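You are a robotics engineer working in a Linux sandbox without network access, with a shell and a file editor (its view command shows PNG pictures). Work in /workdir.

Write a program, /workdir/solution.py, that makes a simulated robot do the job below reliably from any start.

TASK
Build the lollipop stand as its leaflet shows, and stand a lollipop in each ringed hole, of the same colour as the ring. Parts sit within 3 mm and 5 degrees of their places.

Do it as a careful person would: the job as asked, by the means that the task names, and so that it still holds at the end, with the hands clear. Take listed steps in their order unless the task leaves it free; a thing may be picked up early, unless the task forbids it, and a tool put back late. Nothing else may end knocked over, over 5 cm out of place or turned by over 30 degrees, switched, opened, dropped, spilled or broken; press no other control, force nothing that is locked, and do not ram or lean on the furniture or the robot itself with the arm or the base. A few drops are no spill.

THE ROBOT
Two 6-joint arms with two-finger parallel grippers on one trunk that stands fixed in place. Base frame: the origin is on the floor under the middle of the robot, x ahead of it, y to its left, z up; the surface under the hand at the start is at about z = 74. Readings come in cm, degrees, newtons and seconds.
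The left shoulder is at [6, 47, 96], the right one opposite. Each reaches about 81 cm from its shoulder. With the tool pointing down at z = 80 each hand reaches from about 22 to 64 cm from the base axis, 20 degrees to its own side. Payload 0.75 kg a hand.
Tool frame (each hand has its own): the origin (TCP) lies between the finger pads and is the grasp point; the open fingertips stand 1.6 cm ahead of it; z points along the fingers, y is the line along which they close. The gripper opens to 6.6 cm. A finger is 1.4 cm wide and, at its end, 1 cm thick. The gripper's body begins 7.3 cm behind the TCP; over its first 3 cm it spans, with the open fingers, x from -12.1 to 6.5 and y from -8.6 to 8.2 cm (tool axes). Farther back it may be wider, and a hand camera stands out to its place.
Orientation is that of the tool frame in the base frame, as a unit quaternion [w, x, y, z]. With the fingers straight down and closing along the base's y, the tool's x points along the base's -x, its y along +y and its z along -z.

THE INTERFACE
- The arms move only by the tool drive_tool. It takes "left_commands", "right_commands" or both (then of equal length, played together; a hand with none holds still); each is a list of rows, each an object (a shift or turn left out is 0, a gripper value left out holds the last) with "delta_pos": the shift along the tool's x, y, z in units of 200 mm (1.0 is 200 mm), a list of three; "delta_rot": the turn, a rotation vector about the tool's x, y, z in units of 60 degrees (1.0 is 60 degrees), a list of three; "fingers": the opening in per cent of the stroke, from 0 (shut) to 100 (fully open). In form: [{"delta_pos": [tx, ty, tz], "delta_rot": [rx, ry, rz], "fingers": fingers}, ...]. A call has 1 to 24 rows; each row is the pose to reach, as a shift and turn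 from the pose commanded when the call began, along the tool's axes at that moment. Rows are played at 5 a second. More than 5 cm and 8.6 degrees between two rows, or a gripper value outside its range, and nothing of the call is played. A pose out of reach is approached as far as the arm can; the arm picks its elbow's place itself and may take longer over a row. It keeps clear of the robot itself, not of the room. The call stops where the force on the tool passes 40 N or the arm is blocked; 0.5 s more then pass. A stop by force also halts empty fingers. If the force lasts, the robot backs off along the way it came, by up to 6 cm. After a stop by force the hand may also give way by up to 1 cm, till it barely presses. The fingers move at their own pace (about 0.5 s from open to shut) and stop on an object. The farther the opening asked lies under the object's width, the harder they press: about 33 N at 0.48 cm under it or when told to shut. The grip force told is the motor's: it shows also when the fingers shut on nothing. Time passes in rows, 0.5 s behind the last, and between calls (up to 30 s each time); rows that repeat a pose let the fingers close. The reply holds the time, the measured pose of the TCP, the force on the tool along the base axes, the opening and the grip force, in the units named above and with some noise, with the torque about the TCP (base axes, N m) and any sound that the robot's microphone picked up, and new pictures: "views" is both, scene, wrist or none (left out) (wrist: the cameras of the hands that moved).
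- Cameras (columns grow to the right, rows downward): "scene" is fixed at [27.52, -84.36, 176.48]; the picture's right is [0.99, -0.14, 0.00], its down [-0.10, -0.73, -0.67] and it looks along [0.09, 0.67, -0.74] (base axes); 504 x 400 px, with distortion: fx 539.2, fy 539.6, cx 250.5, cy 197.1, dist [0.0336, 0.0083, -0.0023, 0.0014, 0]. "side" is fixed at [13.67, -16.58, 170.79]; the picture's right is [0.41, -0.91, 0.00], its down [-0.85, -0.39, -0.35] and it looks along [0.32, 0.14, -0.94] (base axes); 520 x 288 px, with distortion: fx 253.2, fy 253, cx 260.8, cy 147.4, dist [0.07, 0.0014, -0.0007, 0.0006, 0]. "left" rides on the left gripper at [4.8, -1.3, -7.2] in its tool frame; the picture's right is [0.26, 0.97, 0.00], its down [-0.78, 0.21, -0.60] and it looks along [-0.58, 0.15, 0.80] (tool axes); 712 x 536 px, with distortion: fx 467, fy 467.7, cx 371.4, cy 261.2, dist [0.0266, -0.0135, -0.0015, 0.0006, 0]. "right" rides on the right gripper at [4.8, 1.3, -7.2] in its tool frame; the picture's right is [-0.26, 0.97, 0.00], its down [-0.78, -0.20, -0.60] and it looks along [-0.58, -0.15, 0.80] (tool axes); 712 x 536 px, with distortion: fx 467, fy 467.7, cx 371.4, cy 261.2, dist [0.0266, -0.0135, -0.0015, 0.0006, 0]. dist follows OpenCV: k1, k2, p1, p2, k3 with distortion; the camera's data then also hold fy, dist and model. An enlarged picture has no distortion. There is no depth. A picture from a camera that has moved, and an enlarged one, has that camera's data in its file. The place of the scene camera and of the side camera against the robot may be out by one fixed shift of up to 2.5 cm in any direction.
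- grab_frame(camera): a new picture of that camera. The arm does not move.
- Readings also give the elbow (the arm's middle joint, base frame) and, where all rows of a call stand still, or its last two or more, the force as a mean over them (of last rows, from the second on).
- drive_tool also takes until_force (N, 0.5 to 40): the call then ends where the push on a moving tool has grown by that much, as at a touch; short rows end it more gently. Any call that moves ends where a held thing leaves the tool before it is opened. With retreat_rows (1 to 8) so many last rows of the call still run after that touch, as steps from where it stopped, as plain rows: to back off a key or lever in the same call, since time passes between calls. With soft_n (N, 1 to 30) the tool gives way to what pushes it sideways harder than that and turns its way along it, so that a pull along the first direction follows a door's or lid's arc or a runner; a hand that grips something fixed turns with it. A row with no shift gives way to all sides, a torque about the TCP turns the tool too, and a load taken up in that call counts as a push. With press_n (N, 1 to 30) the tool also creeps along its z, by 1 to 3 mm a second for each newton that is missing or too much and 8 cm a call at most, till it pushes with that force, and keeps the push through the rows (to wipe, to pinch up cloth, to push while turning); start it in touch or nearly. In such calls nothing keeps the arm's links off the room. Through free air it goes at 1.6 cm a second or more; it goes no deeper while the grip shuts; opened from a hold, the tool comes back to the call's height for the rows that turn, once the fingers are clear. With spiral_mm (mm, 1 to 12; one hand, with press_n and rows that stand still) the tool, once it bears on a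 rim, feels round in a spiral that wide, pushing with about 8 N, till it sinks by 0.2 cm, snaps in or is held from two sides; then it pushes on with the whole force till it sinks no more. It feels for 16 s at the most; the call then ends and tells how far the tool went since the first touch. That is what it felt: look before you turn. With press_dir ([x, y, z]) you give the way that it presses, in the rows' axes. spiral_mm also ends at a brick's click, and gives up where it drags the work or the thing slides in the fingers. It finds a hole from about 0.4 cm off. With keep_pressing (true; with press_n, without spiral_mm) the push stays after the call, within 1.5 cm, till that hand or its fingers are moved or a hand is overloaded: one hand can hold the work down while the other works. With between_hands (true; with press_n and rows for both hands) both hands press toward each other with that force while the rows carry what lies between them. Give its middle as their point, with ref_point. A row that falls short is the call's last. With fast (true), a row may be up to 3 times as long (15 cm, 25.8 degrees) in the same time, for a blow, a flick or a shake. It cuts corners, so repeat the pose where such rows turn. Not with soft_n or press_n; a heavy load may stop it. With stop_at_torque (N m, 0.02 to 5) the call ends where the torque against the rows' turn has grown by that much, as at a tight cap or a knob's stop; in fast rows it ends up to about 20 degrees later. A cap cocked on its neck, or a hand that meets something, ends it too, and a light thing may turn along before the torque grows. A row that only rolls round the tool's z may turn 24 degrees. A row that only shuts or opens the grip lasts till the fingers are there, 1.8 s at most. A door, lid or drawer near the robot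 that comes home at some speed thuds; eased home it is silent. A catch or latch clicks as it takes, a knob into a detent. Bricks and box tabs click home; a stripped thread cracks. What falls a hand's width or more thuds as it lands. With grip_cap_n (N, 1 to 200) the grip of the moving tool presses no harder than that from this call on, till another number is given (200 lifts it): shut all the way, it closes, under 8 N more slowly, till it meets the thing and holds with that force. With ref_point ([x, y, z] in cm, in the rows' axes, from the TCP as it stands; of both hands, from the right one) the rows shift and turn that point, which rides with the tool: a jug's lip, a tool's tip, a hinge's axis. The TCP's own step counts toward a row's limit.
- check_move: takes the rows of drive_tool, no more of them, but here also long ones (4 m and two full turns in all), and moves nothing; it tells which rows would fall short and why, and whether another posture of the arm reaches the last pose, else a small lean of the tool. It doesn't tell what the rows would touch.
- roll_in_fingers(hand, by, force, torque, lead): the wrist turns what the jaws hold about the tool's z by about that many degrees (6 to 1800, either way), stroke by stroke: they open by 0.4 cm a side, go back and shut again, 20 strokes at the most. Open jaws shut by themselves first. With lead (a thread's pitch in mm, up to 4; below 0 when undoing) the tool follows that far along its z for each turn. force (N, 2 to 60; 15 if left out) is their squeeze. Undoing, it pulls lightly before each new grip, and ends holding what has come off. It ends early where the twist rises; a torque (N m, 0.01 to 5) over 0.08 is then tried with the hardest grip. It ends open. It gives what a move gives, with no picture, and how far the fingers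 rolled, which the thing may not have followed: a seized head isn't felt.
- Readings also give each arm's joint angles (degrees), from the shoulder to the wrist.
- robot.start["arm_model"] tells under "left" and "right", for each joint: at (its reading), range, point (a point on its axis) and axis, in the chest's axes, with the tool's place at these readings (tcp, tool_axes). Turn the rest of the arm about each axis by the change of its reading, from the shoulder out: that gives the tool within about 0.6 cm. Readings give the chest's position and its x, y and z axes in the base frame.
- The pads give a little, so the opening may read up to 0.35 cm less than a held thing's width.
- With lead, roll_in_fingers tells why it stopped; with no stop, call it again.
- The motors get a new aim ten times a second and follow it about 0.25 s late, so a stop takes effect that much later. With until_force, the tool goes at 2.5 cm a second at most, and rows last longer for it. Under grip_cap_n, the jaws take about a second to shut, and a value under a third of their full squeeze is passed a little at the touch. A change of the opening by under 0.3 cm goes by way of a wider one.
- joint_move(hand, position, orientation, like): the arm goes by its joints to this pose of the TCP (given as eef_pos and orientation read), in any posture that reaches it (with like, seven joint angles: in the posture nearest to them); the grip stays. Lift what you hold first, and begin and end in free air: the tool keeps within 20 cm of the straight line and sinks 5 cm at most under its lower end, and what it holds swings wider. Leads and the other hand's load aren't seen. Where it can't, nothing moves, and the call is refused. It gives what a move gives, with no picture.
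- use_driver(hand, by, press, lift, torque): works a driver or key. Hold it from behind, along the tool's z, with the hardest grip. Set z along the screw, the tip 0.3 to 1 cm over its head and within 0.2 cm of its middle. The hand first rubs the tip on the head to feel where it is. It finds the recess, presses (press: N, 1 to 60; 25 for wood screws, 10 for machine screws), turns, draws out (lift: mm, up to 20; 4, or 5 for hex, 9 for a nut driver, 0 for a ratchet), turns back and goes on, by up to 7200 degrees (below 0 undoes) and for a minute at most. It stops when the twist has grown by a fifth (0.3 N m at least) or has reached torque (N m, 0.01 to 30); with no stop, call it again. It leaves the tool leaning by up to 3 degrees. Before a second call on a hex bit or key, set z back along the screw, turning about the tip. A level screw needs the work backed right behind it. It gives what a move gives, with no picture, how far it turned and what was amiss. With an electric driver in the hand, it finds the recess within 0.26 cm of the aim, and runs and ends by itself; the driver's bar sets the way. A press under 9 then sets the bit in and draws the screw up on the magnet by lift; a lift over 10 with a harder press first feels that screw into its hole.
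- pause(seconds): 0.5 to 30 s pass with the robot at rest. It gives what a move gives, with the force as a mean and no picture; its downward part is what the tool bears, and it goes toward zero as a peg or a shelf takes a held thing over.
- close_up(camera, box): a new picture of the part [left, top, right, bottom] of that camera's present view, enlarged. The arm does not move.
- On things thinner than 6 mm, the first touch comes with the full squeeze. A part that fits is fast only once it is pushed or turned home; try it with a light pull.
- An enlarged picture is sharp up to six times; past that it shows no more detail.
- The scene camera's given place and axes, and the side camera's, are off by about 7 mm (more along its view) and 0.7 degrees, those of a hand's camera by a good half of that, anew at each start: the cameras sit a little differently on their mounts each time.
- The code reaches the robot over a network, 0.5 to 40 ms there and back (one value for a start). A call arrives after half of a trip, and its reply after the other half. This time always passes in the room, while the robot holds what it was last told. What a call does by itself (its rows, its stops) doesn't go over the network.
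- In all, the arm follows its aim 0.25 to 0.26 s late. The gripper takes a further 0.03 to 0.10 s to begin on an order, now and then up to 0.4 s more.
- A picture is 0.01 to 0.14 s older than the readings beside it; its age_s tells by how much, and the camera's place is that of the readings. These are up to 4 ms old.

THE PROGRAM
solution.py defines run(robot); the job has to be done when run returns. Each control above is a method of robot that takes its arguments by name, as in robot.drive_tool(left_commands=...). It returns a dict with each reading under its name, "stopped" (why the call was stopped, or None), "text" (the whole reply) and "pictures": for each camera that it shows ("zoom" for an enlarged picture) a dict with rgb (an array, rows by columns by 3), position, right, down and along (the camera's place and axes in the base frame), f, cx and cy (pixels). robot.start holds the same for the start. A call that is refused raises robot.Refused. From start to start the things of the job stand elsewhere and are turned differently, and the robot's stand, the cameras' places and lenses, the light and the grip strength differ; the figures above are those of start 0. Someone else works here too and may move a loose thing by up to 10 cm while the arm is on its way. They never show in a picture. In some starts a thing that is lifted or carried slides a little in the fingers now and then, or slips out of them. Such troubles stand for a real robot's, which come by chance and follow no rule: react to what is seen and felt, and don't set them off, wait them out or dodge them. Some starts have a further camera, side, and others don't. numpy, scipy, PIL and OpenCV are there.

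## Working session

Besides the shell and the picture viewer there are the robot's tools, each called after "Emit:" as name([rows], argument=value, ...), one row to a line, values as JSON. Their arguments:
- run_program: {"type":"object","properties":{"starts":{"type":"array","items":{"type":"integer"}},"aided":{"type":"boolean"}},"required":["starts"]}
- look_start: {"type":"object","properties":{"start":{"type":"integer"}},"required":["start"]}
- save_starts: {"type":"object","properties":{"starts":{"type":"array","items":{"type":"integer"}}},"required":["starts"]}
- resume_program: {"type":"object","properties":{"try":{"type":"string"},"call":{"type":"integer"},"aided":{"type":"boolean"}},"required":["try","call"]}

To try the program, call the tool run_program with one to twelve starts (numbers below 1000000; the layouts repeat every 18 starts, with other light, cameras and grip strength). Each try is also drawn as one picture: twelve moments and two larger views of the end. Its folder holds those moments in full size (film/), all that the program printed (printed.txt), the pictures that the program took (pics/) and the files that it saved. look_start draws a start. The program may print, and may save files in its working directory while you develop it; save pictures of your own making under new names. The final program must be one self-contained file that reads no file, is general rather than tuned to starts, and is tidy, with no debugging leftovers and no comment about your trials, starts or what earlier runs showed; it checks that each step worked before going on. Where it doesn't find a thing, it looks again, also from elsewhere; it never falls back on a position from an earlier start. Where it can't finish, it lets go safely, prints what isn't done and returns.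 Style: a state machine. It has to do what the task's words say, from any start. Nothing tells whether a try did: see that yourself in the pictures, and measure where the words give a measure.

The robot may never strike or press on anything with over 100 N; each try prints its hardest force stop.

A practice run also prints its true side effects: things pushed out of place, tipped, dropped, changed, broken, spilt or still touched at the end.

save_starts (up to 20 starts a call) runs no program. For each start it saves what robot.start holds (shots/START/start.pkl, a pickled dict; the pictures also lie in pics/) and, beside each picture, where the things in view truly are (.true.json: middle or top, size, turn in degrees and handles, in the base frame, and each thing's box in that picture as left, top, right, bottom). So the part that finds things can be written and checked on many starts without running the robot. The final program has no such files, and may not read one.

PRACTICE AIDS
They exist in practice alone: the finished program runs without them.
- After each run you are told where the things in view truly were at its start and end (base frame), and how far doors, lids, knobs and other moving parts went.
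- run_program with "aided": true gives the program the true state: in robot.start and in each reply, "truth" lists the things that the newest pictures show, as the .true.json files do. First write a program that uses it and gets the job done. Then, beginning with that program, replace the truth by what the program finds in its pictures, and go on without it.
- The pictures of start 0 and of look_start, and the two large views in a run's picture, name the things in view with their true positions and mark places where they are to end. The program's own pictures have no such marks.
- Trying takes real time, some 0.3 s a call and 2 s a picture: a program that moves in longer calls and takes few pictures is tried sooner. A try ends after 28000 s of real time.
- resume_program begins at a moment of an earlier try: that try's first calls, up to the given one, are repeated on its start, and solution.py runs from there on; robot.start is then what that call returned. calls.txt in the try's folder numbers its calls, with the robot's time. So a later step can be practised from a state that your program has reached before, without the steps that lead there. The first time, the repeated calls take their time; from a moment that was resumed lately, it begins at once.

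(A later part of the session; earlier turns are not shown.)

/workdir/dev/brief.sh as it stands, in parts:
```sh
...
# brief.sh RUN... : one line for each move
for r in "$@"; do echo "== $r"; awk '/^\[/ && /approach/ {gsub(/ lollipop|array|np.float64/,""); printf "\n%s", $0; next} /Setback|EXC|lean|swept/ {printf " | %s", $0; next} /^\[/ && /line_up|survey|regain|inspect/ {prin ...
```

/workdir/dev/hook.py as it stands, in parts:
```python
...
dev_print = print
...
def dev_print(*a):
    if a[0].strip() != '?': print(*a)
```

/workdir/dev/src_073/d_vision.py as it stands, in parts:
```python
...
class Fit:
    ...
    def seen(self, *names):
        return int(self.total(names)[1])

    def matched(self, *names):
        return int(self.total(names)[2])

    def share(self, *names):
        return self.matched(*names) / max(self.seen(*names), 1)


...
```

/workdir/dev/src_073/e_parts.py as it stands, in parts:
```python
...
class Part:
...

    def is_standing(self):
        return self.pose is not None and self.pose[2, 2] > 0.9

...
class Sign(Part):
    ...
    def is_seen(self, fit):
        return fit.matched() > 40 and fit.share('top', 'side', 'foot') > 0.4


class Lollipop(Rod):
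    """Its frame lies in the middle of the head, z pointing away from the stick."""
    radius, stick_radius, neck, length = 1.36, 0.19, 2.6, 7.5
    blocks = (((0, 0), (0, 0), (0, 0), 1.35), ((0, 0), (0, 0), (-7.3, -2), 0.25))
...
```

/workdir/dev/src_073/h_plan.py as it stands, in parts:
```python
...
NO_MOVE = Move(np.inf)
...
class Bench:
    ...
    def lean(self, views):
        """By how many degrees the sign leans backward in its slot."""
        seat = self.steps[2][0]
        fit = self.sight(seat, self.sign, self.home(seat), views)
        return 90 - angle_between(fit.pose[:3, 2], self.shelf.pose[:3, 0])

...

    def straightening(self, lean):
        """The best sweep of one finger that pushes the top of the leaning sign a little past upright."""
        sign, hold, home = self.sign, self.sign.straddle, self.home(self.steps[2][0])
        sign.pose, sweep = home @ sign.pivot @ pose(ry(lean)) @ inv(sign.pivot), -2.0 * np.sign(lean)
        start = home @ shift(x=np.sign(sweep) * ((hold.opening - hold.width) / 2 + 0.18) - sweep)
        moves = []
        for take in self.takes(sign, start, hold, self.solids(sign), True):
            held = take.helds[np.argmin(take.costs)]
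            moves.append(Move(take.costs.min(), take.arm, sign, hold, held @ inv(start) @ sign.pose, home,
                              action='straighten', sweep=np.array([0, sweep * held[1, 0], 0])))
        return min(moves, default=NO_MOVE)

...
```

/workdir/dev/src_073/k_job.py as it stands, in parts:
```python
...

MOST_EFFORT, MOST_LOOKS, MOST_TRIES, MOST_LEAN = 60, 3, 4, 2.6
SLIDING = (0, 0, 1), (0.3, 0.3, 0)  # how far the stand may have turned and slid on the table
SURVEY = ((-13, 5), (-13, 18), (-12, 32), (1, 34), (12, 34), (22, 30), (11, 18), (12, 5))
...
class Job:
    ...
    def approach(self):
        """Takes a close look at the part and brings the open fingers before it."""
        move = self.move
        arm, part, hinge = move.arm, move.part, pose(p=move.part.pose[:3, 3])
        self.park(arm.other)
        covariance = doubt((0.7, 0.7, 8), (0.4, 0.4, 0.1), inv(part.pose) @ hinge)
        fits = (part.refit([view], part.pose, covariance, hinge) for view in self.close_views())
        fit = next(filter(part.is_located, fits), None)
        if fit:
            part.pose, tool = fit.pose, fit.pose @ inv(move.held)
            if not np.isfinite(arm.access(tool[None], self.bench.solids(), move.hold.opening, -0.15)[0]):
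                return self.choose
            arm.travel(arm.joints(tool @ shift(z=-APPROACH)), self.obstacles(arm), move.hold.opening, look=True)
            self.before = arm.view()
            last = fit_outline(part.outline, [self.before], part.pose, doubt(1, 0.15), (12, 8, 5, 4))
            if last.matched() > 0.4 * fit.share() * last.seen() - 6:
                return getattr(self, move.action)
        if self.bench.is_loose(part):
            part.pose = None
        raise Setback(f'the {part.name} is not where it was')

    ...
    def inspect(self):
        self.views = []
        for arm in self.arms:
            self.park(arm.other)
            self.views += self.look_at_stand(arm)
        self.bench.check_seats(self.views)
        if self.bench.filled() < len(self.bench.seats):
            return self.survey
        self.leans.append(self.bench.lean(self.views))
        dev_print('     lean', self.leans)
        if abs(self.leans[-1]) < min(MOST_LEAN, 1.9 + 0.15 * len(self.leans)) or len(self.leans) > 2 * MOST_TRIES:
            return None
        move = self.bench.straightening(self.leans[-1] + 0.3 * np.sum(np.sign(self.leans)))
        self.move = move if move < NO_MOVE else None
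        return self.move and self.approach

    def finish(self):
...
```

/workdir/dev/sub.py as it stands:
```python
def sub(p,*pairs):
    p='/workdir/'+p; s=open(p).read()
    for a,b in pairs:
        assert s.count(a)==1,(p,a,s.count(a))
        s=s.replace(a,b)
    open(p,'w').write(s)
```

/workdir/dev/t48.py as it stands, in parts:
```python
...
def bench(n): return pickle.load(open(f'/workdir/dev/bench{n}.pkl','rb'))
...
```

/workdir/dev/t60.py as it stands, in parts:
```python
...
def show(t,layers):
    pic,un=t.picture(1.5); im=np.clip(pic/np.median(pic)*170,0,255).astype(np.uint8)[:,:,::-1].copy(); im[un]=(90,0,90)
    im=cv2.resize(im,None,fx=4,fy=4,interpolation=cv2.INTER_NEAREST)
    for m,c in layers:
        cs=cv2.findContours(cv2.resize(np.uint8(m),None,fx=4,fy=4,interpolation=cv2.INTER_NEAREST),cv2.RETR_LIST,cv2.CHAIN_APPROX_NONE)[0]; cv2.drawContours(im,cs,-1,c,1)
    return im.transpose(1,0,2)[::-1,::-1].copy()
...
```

```bash
cd /workdir; for d in runs/074*; do echo $d; grep -h "LEAN\|Setback\|straighten\[" $d/log.txt | sed 's/np.float64//g' | cut -c1-150; done
```

```text
runs/074_start361
LEAN after None is 4.11 [ 0.25 -0.09  0.  ] (4, [1.9, 0.0]) at 502.0
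[203 502s] approach ('sign', 'left', 0.3, array([51.49,  1.32]), 'straighten[0. 2. 0.]')
LEAN series [(0.21), (0.18), (-0.05)] (1, [1.4, 0.0])
LEAN after 0.18 is -1.14 [-0.28 -0.05  0.03] (1, [1.4, 0.0]) at 566.6
[222 567s] approach ('sign', 'left', 0.4, array([51.51,  1.29]), 'straighten[ 0. -2.  0.]')
LEAN after 0.8 is 4.58 [ 0.29 -0.09 -0.05] (4, [1.9, 0.0]) at 604.1
[235 604s] approach ('sign', 'left', 0.3, array([51.44,  1.31]), 'straighten[0. 2. 0.]')
LEAN series [(0.04), (-0.07), (-0.35)] (1, [1.4, 0.0])
LEAN after 0.0 is -0.33 [-0.18 -0.07 -0.08] (1, [1.4, 0.0]) at 668.4
[253 668s] approach ('sign', 'left', 0.4, array([51.52,  1.32]), 'straighten[ 0. -2.  0.]')
LEAN after 0.8 is 4.47 [ 0.23 -0.05 -0.03] (4, [1.9, 0.0]) at 705.4
[266 705s] approach ('sign', 'left', 0.3, array([51.54,  1.31]), 'straighten[0. 2. 0.]')
LEAN series [(0.01), (-0.1), (-0.32)] (1, [1.4, 0.0])
LEAN after 0.09 is -0.7 [-0.21 -0.04 -0.08] (1, [1.4, 0.0]) at 769.2
[284 769s] approach ('sign', 'left', 0.4, array([51.49,  1.29]), 'straighten[ 0. -2.  0.]')
LEAN after 0.8 is 4.25 [ 0.18 -0.01  0.03] (4, [1.9, 0.0]) at 806.2
[297 806s] approach ('sign', 'left', 0.3, array([51.52,  1.25]), 'straighten[0. 2. 0.]')
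LEAN series [(3.24), (3.23), (3.22)] (4, [1.9, 0.0])
LEAN after -0.1 is 4.29 [ 0.27 -0.06 -0.02] (4, [1.9, 0.0]) at 870.0
LEAN last series [(3.83), (3.92), (3.91), (3.85)] (4, [1.9, 0.0])
runs/074_start362
Setback: the right arm stopped (stopped in row 7 (right hand): the held thing left the tool; the commanded pose is now the measured one).
LEAN after None is 4.03 [ 0.21  0.07 -0.04] (4, [1.9, 0.1]) at 655.2
[265 655s] approach ('sign', 'right', 0.1, array([52.15, -8.12]), 'straighten[ 0. -2.  0.]')
LEAN series [(-1.59), (-1.53), (-1.54)] (1, [1.4, 0.1])
LEAN after 0.18 is -1.15 [-0.26  0.04 -0.02] (1, [1.4, 0.1]) at 717.5
[283 718s] approach ('sign', 'right', 0.2, array([52.15, -8.02]), 'straighten[0. 2. 0.]')
LEAN after 0.8 is 4.02 [0.21 0.08 0.  ] (4, [1.9, 0.1]) at 753.7
[296 754s] approach ('sign', 'right', 0.1, array([52.09, -8.07]), 'straighten[ 0. -2.  0.]')
Setback: the sign is not where it was.
LEAN after 0.0 is 4.09 [ 0.26  0.03 -0.1 ] (4, [1.9, 0.1]) at 834.9
[326 835s] approach ('sign', 'right', 0.2, array([52.14, -7.99]), 'straighten[ 0. -2.  0.]')
Setback: the sign is not where it was.
LEAN after 0.09 is 4.42 [ 0.34  0.02 -0.13] (4, [1.9, 0.1]) at 919.3
[356 919s] approach ('sign', 'right', 0.2, array([52.05, -7.99]), 'straighten[ 0. -2.  0.]')
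LEAN series [(-0.41), (-0.15), (-0.13)] (0, [1.5, 0.1])
LEAN after -0.1 is 0.3 [-0.16  0.05 -0.  ] (0, [1.5, 0.1]) at 983.5
LEAN last series [(0.77), (0.63), (0.67), (0.74)] (0, [1.5, 0.1])
runs/074_start363
LEAN after None is 4.35 [ 0.3   0.08 -0.08] (4, [1.8, 0.0]) at 565.4
[223 565s] approach ('sign', 'right', 0.1, array([46.27, -3.51]), 'straighten[ 0. -2.  0.]')
LEAN series [(-2.55), (-2.51), (-2.51)] (2, [1.2, 0.0])
LEAN after 0.18 is -2.45 [-0.29  0.07 -0.13] (2, [1.2, 0.0]) at 630.5
[241 630s] approach ('sign', 'right', 0.1, array([46.28, -3.53]), 'straighten[0. 2. 0.]')
LEAN after 0.8 is 3.77 [ 0.25  0.06 -0.05] (4, [1.8, 0.0]) at 668.4
[254 668s] approach ('sign', 'right', 0.1, array([46.22, -3.51]), 'straighten[ 0. -2.  0.]')
LEAN series [(0.72), (0.74), (0.64)] (4, [1.8, 0.0])
LEAN after 0.0 is 3.8 [ 0.25  0.07 -0.02] (4, [1.8, 0.0]) at 733.0
[272 733s] approach ('sign', 'right', 0.1, array([46.25, -3.56]), 'straighten[ 0. -2.  0.]')
LEAN series [(0.77), (2.31), (1.86)] (4, [1.8, 0.0])
LEAN after 0.09 is 3.72 [ 0.27  0.04 -0.12] (4, [1.8, 0.0]) at 797.4
[290 797s] approach ('sign', 'right', 0.1, array([46.24, -3.51]), 'straighten[ 0. -2.  0.]')
Setback: the sign is not where it was.
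LEAN after -0.1 is 3.94 [ 0.27  0.07 -0.1 ] (4, [1.8, 0.0]) at 916.9
LEAN last series [(3.17), (3.04), (2.99), (3.03)] (4, [1.8, 0.0])
runs/074_start364
LEAN after None is 3.82 [ 0.29  0.01 -0.04] (4, [1.9, 0.0]) at 523.1
[211 523s] approach ('sign', 'right', 0.0, array([46.85, -4.47]), 'straighten[ 0. -2.  0.]')
LEAN series [(2.4), (2.47), (2.55)] (4, [1.9, 0.0])
LEAN after 0.18 is 3.96 [ 0.31  0.03 -0.06] (4, [1.9, 0.0]) at 588.2
[229 588s] approach ('sign', 'right', 0.0, array([46.88, -4.48]), 'straighten[ 0. -2.  0.]')
LEAN series [(2.13), (2.19), (3.49)] (3, [1.8, 0.0])
LEAN after 0.0 is 2.86 [ 0.26  0.02 -0.09] (3, [1.8, 0.0]) at 653.2
[247 653s] approach ('sign', 'right', 0.1, array([46.86, -4.44]), 'straighten[0. 2. 0.]')
LEAN after 0.8 is 3.79 [0.27 0.05 0.02] (4, [1.9, 0.0]) at 689.5
[260 690s] approach ('sign', 'right', 0.0, array([46.91, -4.5 ]), 'straighten[ 0. -2.  0.]')
LEAN series [(2.13), (2.36), (2.56)] (4, [1.9, 0.0])
LEAN after 0.09 is 3.78 [ 0.31  0.02 -0.07] (4, [1.9, 0.0]) at 754.5
[278 754s] approach ('sign', 'right', 0.1, array([46.91, -4.39]), 'straighten[ 0. -2.  0.]')
LEAN series [(3.02), (3.02), (2.89)] (4, [1.9, 0.0])
LEAN after -0.1 is 3.83 [ 0.27  0.08 -0.01] (4, [1.9, 0.0]) at 819.7
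LEAN last series [(3.49), (3.73), (3.67), (3.55)] (4, [1.9, 0.0])
```

```bash
cd /workdir; for s in 363 364 362; do echo == $s; sed -n '/LEAN after None/,$p' runs/074_start$s/log.txt | sed 's/np.float64//g' | awk '/approach/{a=1} /\] choose|\] recover/{a=0} a||/LEAN after|Setback/' | cut -c1-170 | head -64; done
```

```text
== 363
LEAN after None is 4.35 [ 0.3   0.08 -0.08] (4, [1.8, 0.0]) at 565.4
[223 565s] approach ('sign', 'right', 0.1, array([46.27, -3.51]), 'straighten[ 0. -2.  0.]')
     fit89 sign turn [ 0.1 -0.7  0.2] move [-0.19  0.14  0.  ] foot 14/24 side 60/60 tab 6/28 top 13/13
     fit90 sign turn [-0.1  0.  -0.1] move [ 0.01  0.03 -0.01] foot 0/24 side 7/42 tab 0/28 top 30/30
[226 577s] straighten 
     miss [ 0.18  0.1  -0.21] [ 0. -2.  0.]
     miss [ 0.1  -0.04 -0.06] [ 0. -2.  0.]
     fit91 sign turn [-3.2 -2.5  0.3] move [-0.15  0.05 -0.14] foot 23/24 side 12/36 tab 3/6 top 27/27
     fit92 sign turn [-3.4 -2.5  0.3] move [-0.16  0.04 -0.11] foot 23/24 side 14/36 tab 4/6 top 26/26
     fit93 sign turn [-3.8 -2.5  0.3] move [-0.16  0.05 -0.08] foot 23/24 side 13/36 tab 4/6 top 26/26
LEAN series [(-2.55), (-2.51), (-2.51)] (2, [1.2, 0.0])
LEAN after 0.18 is -2.45 [-0.29  0.07 -0.13] (2, [1.2, 0.0]) at 630.5
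[241 630s] approach ('sign', 'right', 0.1, array([46.28, -3.53]), 'straighten[0. 2. 0.]')
     fit101 sign turn [-0.  -2.4  0.2] move [-0.18  0.15  0.07] foot 24/24 side 60/60 tab 4/28 top 20/20
     fit102 sign turn [-0.   0.1 -0. ] move [-0.01 -0.03 -0.02] foot 23/24 side 30/42 tab 11/28 top 29/29
[244 642s] straighten 
     miss [-0.21 -0.14  0.04] [0. 2. 0.]
     miss [-0.03 -0.   -0.12] [0. 2. 0.]
LEAN after 0.8 is 3.77 [ 0.25  0.06 -0.05] (4, [1.8, 0.0]) at 668.4
[254 668s] approach ('sign', 'right', 0.1, array([46.22, -3.51]), 'straighten[ 0. -2.  0.]')
     fit110 sign turn [ 0.  -0.4  0.1] move [-0.04  0.11 -0.01] foot 12/24 side 57/60 tab 8/28 top 17/17
     fit111 sign turn [-0.  -3.5  0.1] move [ 0.61  0.   -0.05] foot 24/24 side 42/42 tab 23/28 top 30/30
[257 680s] straighten 
     miss [ 0.06 -0.08  0.02] [ 0. -2.  0.]
     miss [-0.04 -0.05  0.02] [ 0. -2.  0.]
     fit112 sign turn [-0.1  0.7  0.2] move [ 0.47  0.   -0.08] foot 24/24 side 36/37 tab 3/6 top 27/27
     fit113 sign turn [-0.1  0.7  0.1] move [ 0.48  0.   -0.09] foot 24/24 side 36/36 tab 3/6 top 27/27
     fit114 sign turn [-0.2  0.6  0.2] move [ 0.48  0.   -0.09] foot 24/24 side 37/37 tab 3/6 top 27/27
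LEAN series [(0.72), (0.74), (0.64)] (4, [1.8, 0.0])
LEAN after 0.0 is 3.8 [ 0.25  0.07 -0.02] (4, [1.8, 0.0]) at 733.0
[272 733s] approach ('sign', 'right', 0.1, array([46.25, -3.56]), 'straighten[ 0. -2.  0.]')
     fit122 sign turn [-0.  -0.4 -0.1] move [-0.07  0.13  0.01] foot 11/24 side 53/60 tab 7/28 top 18/18
     fit123 sign turn [-0.   0.1  0.1] move [ 0.  0. -0.] foot 0/24 side 5/43 tab 0/28 top 30/30
[275 744s] straighten 
     miss [ 0.1   0.07 -0.02] [ 0. -2.  0.]
     miss [ 0.05 -0.01 -0.06] [ 0. -2.  0.]
     fit124 sign turn [1.6 0.7 1.7] move [0.33 0.02 0.07] foot 0/24 side 19/35 tab 0/6 top 13/28
     fit125 sign turn [-1.7  2.3  0.4] move [ 0.14  0.06 -0.17] foot 0/24 side 8/36 tab 0/6 top 25/27
     fit126 sign turn [-0.8  1.9  0.8] move [ 0.2   0.05 -0.14] foot 0/24 side 7/36 tab 0/6 top 20/28
LEAN series [(0.77), (2.31), (1.86)] (4, [1.8, 0.0])
LEAN after 0.09 is 3.72 [ 0.27  0.04 -0.12] (4, [1.8, 0.0]) at 797.4
[290 797s] approach ('sign', 'right', 0.1, array([46.24, -3.51]), 'straighten[ 0. -2.  0.]')
     fit134 sign turn [-0.1 -0.5  0.2] move [-0.11  0.13  0.02] foot 9/24 side 56/60 tab 23/28 top 17/17
     fit135 sign turn [-0.6  0.  -0. ] move [ 0.05  0.11 -0.03] foot 0/24 side 2/42 tab 0/28 top 30/30
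Setback: the sign is not where it was.
LEAN after -0.1 is 3.94 [ 0.27  0.07 -0.1 ] (4, [1.8, 0.0]) at 916.9
== 364
LEAN after None is 3.82 [ 0.29  0.01 -0.04] (4, [1.9, 0.0]) at 523.1
[211 523s] approach ('sign', 'right', 0.0, array([46.85, -4.47]), 'straighten[ 0. -2.  0.]')
     fit89 sign turn [ 0.1 -0.2  0.3] move [0.03 0.19 0.  ] foot 23/24 side 37/60 tab 5/28 top 40/40
     fit90 sign turn [-0.1  0.6 -0.1] move [-0.18  0.01  0.03] foot 24/24 side 33/33 tab 23/28 top 27/27
[214 535s] straighten 
     miss [-0.23 -0.12  0.26] [ 0. -2.  0.]
     miss [0.01 0.06 0.03] [ 0. -2.  0.]
     fit91 sign turn [-0.1  2.4  0.2] move [ 0.27 -0.01  0.04] foot 24/24 side 33/33 tab 6/6 top 28/28
     fit92 sign turn [-0.1  2.5  0.3] move [0.24 0.   0.03] foot 24/24 side 34/34 tab 6/6 top 28/28
     fit93 sign turn [-0.   2.5  0.2] move [0.24 0.01 0.02] foot 24/24 side 36/36 tab 6/6 top 29/29
LEAN series [(2.4), (2.47), (2.55)] (4, [1.9, 0.0])
LEAN after 0.18 is 3.96 [ 0.31  0.03 -0.06] (4, [1.9, 0.0]) at 588.2
[229 588s] approach ('sign', 'right', 0.0, array([46.88, -4.48]), 'straighten[ 0. -2.  0.]')
     fit101 sign turn [ 0.1 -0.8  0.2] move [ 0.12  0.1  -0.03] foot 1/24 side 38/60 tab 13/28 top 9/12
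     fit102 sign turn [-0.  -2.  -0.2] move [ 0.31  0.   -0.02] foot 24/24 side 39/39 tab 28/28 top 30/30
[232 600s] straighten 
     miss [ 0.04  0.07 -0.02] [ 0. -2.  0.]
     miss [0.01 0.08 0.07] [ 0. -2.  0.]
     fit103 sign turn [0.1 2.1 0.4] move [ 0.1  -0.   -0.02] foot 24/24 side 33/34 tab 6/6 top 28/28
     fit104 sign turn [0.1 2.2 0.4] move [ 0.08 -0.   -0.02] foot 24/24 side 32/33 tab 6/6 top 28/28
     fit105 sign turn [-0.   3.5  0.2] move [-0.14  0.    0.07] foot 24/24 side 33/34 tab 3/6 top 28/28
LEAN series [(2.13), (2.19), (3.49)] (3, [1.8, 0.0])
LEAN after 0.0 is 2.86 [ 0.26  0.02 -0.09] (3, [1.8, 0.0]) at 653.2
[247 653s] approach ('sign', 'right', 0.1, array([46.86, -4.44]), 'straighten[0. 2. 0.]')
     fit113 sign turn [0.3 2.4 0.3] move [ 0.09  0.12 -0.06] foot 23/24 side 40/60 tab 6/28 top 40/40
     fit114 sign turn [ 0.1  0.2 -0.1] move [-0.09 -0.02 -0.  ] foot 23/24 side 29/41 tab 4/28 top 29/30
[250 664s] straighten 
     miss [ 0.05 -0.01 -0.1 ] [0. 2. 0.]
     miss [ 0.12 -0.1   0.11] [0. 2. 0.]
LEAN after 0.8 is 3.79 [0.27 0.05 0.02] (4, [1.9, 0.0]) at 689.5
[260 690s] approach ('sign', 'right', 0.0, array([46.91, -4.5 ]), 'straighten[ 0. -2.  0.]')
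     fit122 sign turn [-0.  -0.5  0.1] move [ 0.03  0.16 -0.03] foot 2/24 side 40/60 tab 16/28 top 8/11
     fit123 sign turn [-0.  -1.9 -0. ] move [ 0.36  0.   -0.03] foot 24/24 side 38/38 tab 28/28 top 29/30
[263 701s] straighten 
     miss [-0.13 -0.07 -0.01] [ 0. -2.  0.]
     miss [-0.13  0.06  0.08] [ 0. -2.  0.]
     fit124 sign turn [-0.1  2.1  0.2] move [ 0.25 -0.   -0.01] foot 24/24 side 33/33 tab 6/6 top 28/28
     fit125 sign turn [-0.   2.4  0.3] move [ 0.2  -0.    0.02] foot 24/24 side 32/33 tab 6/6 top 28/28
     fit126 sign turn [0.1 2.6 0.2] move [0.19 0.   0.02] foot 24/24 side 34/35 tab 6/6 top 29/29
LEAN series [(2.13), (2.36), (2.56)] (4, [1.9, 0.0])
LEAN after 0.09 is 3.78 [ 0.31  0.02 -0.07] (4, [1.9, 0.0]) at 754.5
[278 754s] approach ('sign', 'right', 0.1, array([46.91, -4.39]), 'straighten[ 0. -2.  0.]')
     fit134 sign turn [ 0.1 -0.6  0.1] move [ 0.07  0.06 -0.04] foot 2/24 side 38/60 tab 8/28 top 12/14
     fit135 sign turn [-0.  -1.5  0. ] move [ 0.22 -0.   -0.02] foot 24/24 side 39/39 tab 28/28 top 30/30
[281 766s] straighten 
     miss [ 0.17 -0.02 -0.06] [ 0. -2.  0.]
     miss [ 0.09 -0.06  0.06] [ 0. -2.  0.]
     fit136 sign turn [-0.3  3.   0.2] move [ 0.09 -0.03  0.03] foot 24/24 side 33/33 tab 6/6 top 28/28
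     fit137 sign turn [-0.2  3.   0.2] move [ 0.09 -0.    0.05] foot 24/24 side 32/32 tab 3/6 top 27/27
     fit138 sign turn [-0.2  2.9  0.2] move [ 0.12 -0.    0.04] foot 24/24 side 33/33 tab 3/6 top 28/28
LEAN series [(3.02), (3.02), (2.89)] (4, [1.9, 0.0])
LEAN after -0.1 is 3.83 [ 0.27  0.08 -0.01] (4, [1.9, 0.0]) at 819.7
== 362
LEAN after None is 4.03 [ 0.21  0.07 -0.04] (4, [1.9, 0.1]) at 655.2
[265 655s] approach ('sign', 'right', 0.1, array([52.15, -8.12]), 'straighten[ 0. -2.  0.]')
     fit96 sign turn [ 0.1 -0.5 -0.1] move [-0.1   0.23 -0.02] foot 0/24 side 26/60 tab 3/28 top 40/40
     fit97 sign turn [-0.9 -0.2 -0.1] move [ 0.04  0.14 -0.03] foot 0/24 side 2/48 tab 1/28 top 30/30
[268 667s] straighten 
     miss [-0.13  0.11  0.17] [ 0. -2.  0.]
     miss [ 0.06  0.   -0.  ] [ 0. -2.  0.]
     fit98 sign turn [-0.2 -1.6 -0. ] move [-0.14  0.15 -0.27] foot 23/24 side 29/44 tab 3/5 top 29/29
     fit99 sign turn [-0.2 -1.5  0. ] move [-0.14  0.17 -0.25] foot 23/24 side 30/44 tab 3/5 top 29/29
     fit100 sign turn [-0.1 -1.5  0. ] move [-0.15  0.15 -0.24] foot 23/24 side 31/44 tab 5/5 top 29/29
LEAN series [(-1.59), (-1.53), (-1.54)] (1, [1.4, 0.1])
LEAN after 0.18 is -1.15 [-0.26  0.04 -0.02] (1, [1.4, 0.1]) at 717.5
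[283 718s] approach ('sign', 'right', 0.2, array([52.15, -8.02]), 'straighten[0. 2. 0.]')
     fit108 sign turn [ 0.1 -1.2  0.1] move [-0.13  0.19  0.06] foot 24/24 side 60/60 tab 3/28 top 38/40
     fit109 sign turn [-0.1 -0.1 -0.1] move [-0.03 -0.09 -0.01] foot 23/24 side 38/48 tab 6/28 top 31/31
[286 730s] straighten 
     miss [ 0.09 -0.01  0.01] [0. 2. 0.]
     miss [ 0.22 -0.06 -0.16] [0. 2. 0.]
LEAN after 0.8 is 4.02 [0.21 0.08 0.  ] (4, [1.9, 0.1]) at 753.7
[296 754s] approach ('sign', 'right', 0.1, array([52.09, -8.07]), 'straighten[ 0. -2.  0.]')
     fit117 sign turn [-0.1 -0.4 -0.1] move [-0.05  0.13 -0.  ] foot 14/24 side 57/60 tab 9/28 top 11/11
     fit118 sign turn [-1.  -0.1 -0.1] move [ 0.04  0.16 -0.02] foot 0/24 side 2/46 tab 0/28 top 29/29
Setback: the sign is not where it was.
LEAN after 0.0 is 4.09 [ 0.26  0.03 -0.1 ] (4, [1.9, 0.1]) at 834.9
[326 835s] approach ('sign', 'right', 0.2, array([52.14, -7.99]), 'straighten[ 0. -2.  0.]')
     fit126 sign turn [ 0.  -0.5 -0.1] move [-0.06  0.03 -0.02] foot 15/24 side 60/60 tab 9/28 top 14/14
     fit127 sign turn [-0.4 -0.2  0.1] move [ 0.02  0.09 -0.03] foot 0/24 side 2/41 tab 0/28 top 29/29
Setback: the sign is not where it was.
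LEAN after 0.09 is 4.42 [ 0.34  0.02 -0.13] (4, [1.9, 0.1]) at 919.3
[356 919s] approach ('sign', 'right', 0.2, array([52.05, -7.99]), 'straighten[ 0. -2.  0.]')
     fit135 sign turn [ 0.3 -0.9 -0.1] move [-0.06  0.15  0.08] foot 24/24 side 51/60 tab 3/28 top 40/40
     fit136 sign turn [ 0.9 -0.   0. ] move [ 0.03  0.1  -0.  ] foot 24/24 side 48/48 tab 23/28 top 28/28
[359 932s] straighten 
     miss [-0.05  0.03  0.08] [ 0. -2.  0.]
     miss [0.04 0.06 0.12] [ 0. -2.  0.]
     fit137 sign turn [ 0.  -0.4  0.7] move [-0.09  0.04 -0.3 ] foot 12/24 side 26/49 tab 1/5 top 23/30
     fit138 sign turn [ 0.2 -0.2  0.9] move [-0.11  0.06 -0.18] foot 12/24 side 39/49 tab 0/5 top 22/30
     fit139 sign turn [ 0.1 -0.1  1. ] move [-0.13  0.05 -0.17] foot 12/24 side 39/49 tab 0/5 top 23/30
LEAN series [(-0.41), (-0.15), (-0.13)] (0, [1.5, 0.1])
LEAN after -0.1 is 0.3 [-0.16  0.05 -0.  ] (0, [1.5, 0.1]) at 983.5
```

```bash
cd /workdir/dev; grep -n "def share" -A4 ../src/d_vision.py; PYTHONPATH=. python3 - <<'E'
import os; os.chdir('/workdir')
from sub import sub
sub('src/e_parts.py',
('''    def is_standing(self):
        return self.pose is not None''','''    def is_unmoved(self, fit, earlier):
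        """Whether a fit matches about as much of what is in view as an earlier one did."""
        return fit.matched() > 0.4 * earlier.share() * fit.seen() - 6

    def is_standing(self):
        return self.pose is not None'''),
('''        return fit.matched() > 40 and fit.share('top', 'side', 'foot') > 0.4
''','''        return fit.matched() > 40 and fit.share('top', 'side', 'foot') > 0.4

    def is_unmoved(self, fit, earlier):
        """From straight above, only its top may show."""
        return super().is_unmoved(fit, earlier) or fit.matched('top') > 20 and fit.share('top') > 0.9
'''))
sub('src/h_plan.py',
('''    def straightening(self, lean):
        """The best sweep of one finger that pushes the top of the leaning sign a little past upright."""''',
'''    def straightening(self, lean, past):
        """The best sweep of one finger that pushes the top of the leaning sign this far past upright."""'''),
('(hold.opening - hold.width) / 2 + 0.18) - sweep)','(hold.opening - hold.width) / 2 + past) - sweep)'))
sub('src/k_job.py',
('MOST_EFFORT, MOST_LOOKS, MOST_TRIES, MOST_LEAN = 60, 3, 4, 2.6\n','MOST_EFFORT, MOST_LOOKS, MOST_TRIES, MOST_PUSHES, MOST_LEAN = 60, 3, 4, 16, 2.4\n'),
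("if last.matched() > 0.4 * fit.share() * last.seen() - 6:","if part.is_unmoved(last, fit):"),
('''        self.leans.append(self.bench.lean(self.views))
        dev_print('     lean', self.leans)
        if abs(self.leans[-1]) < min(MOST_LEAN, 1.9 + 0.15 * len(self.leans)) or len(self.leans) > 2 * MOST_TRIES:
            return None
        move = self.bench.straightening(self.leans[-1] + 0.3 * np.sum(np.sign(self.leans)))
        self.move = move if move < NO_MOVE else None
        return self.move and self.approach
''','''        lean = self.bench.lean(self.views)
        self.leans.append(lean)
        dev_print('     lean', np.round(self.leans, 2), 'past', self.push_length())
        if abs(lean) < min(MOST_LEAN, 1.4 + 0.1 * len(self.leans)) or len(self.leans) > MOST_PUSHES:
            return None
        move = self.bench.straightening(lean, self.push_length())
        self.move = move if move < NO_MOVE else None
        return self.move and self.approach

    def push_length(self):
        """How far past upright to push the sign's top, allowing for the side to which earlier pushes have erred.

        With its tab in the middle of the slot it would only rock from side to side, so then it is pushed right over.
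        """
        if abs(self.leans[-1]) < MOST_LEAN:
            return 0.65
        errors = [np.sign(after) for before, after in zip(self.leans, self.leans[1:]) if abs(before) >= MOST_LEAN]
        return np.clip(0.12 + 0.08 * np.sign(self.leans[-1]) * sum(errors), -0.2, 0.6)
'''))
E
cd ..; dev/build.sh dev/stop2.py
```

```text
216:    def share(self, *names):
217-        return self.matched(*names) / max(self.seen(*names), 1)
218-
219-
220-NOT_FOUND = Fit(None, None, {})
```

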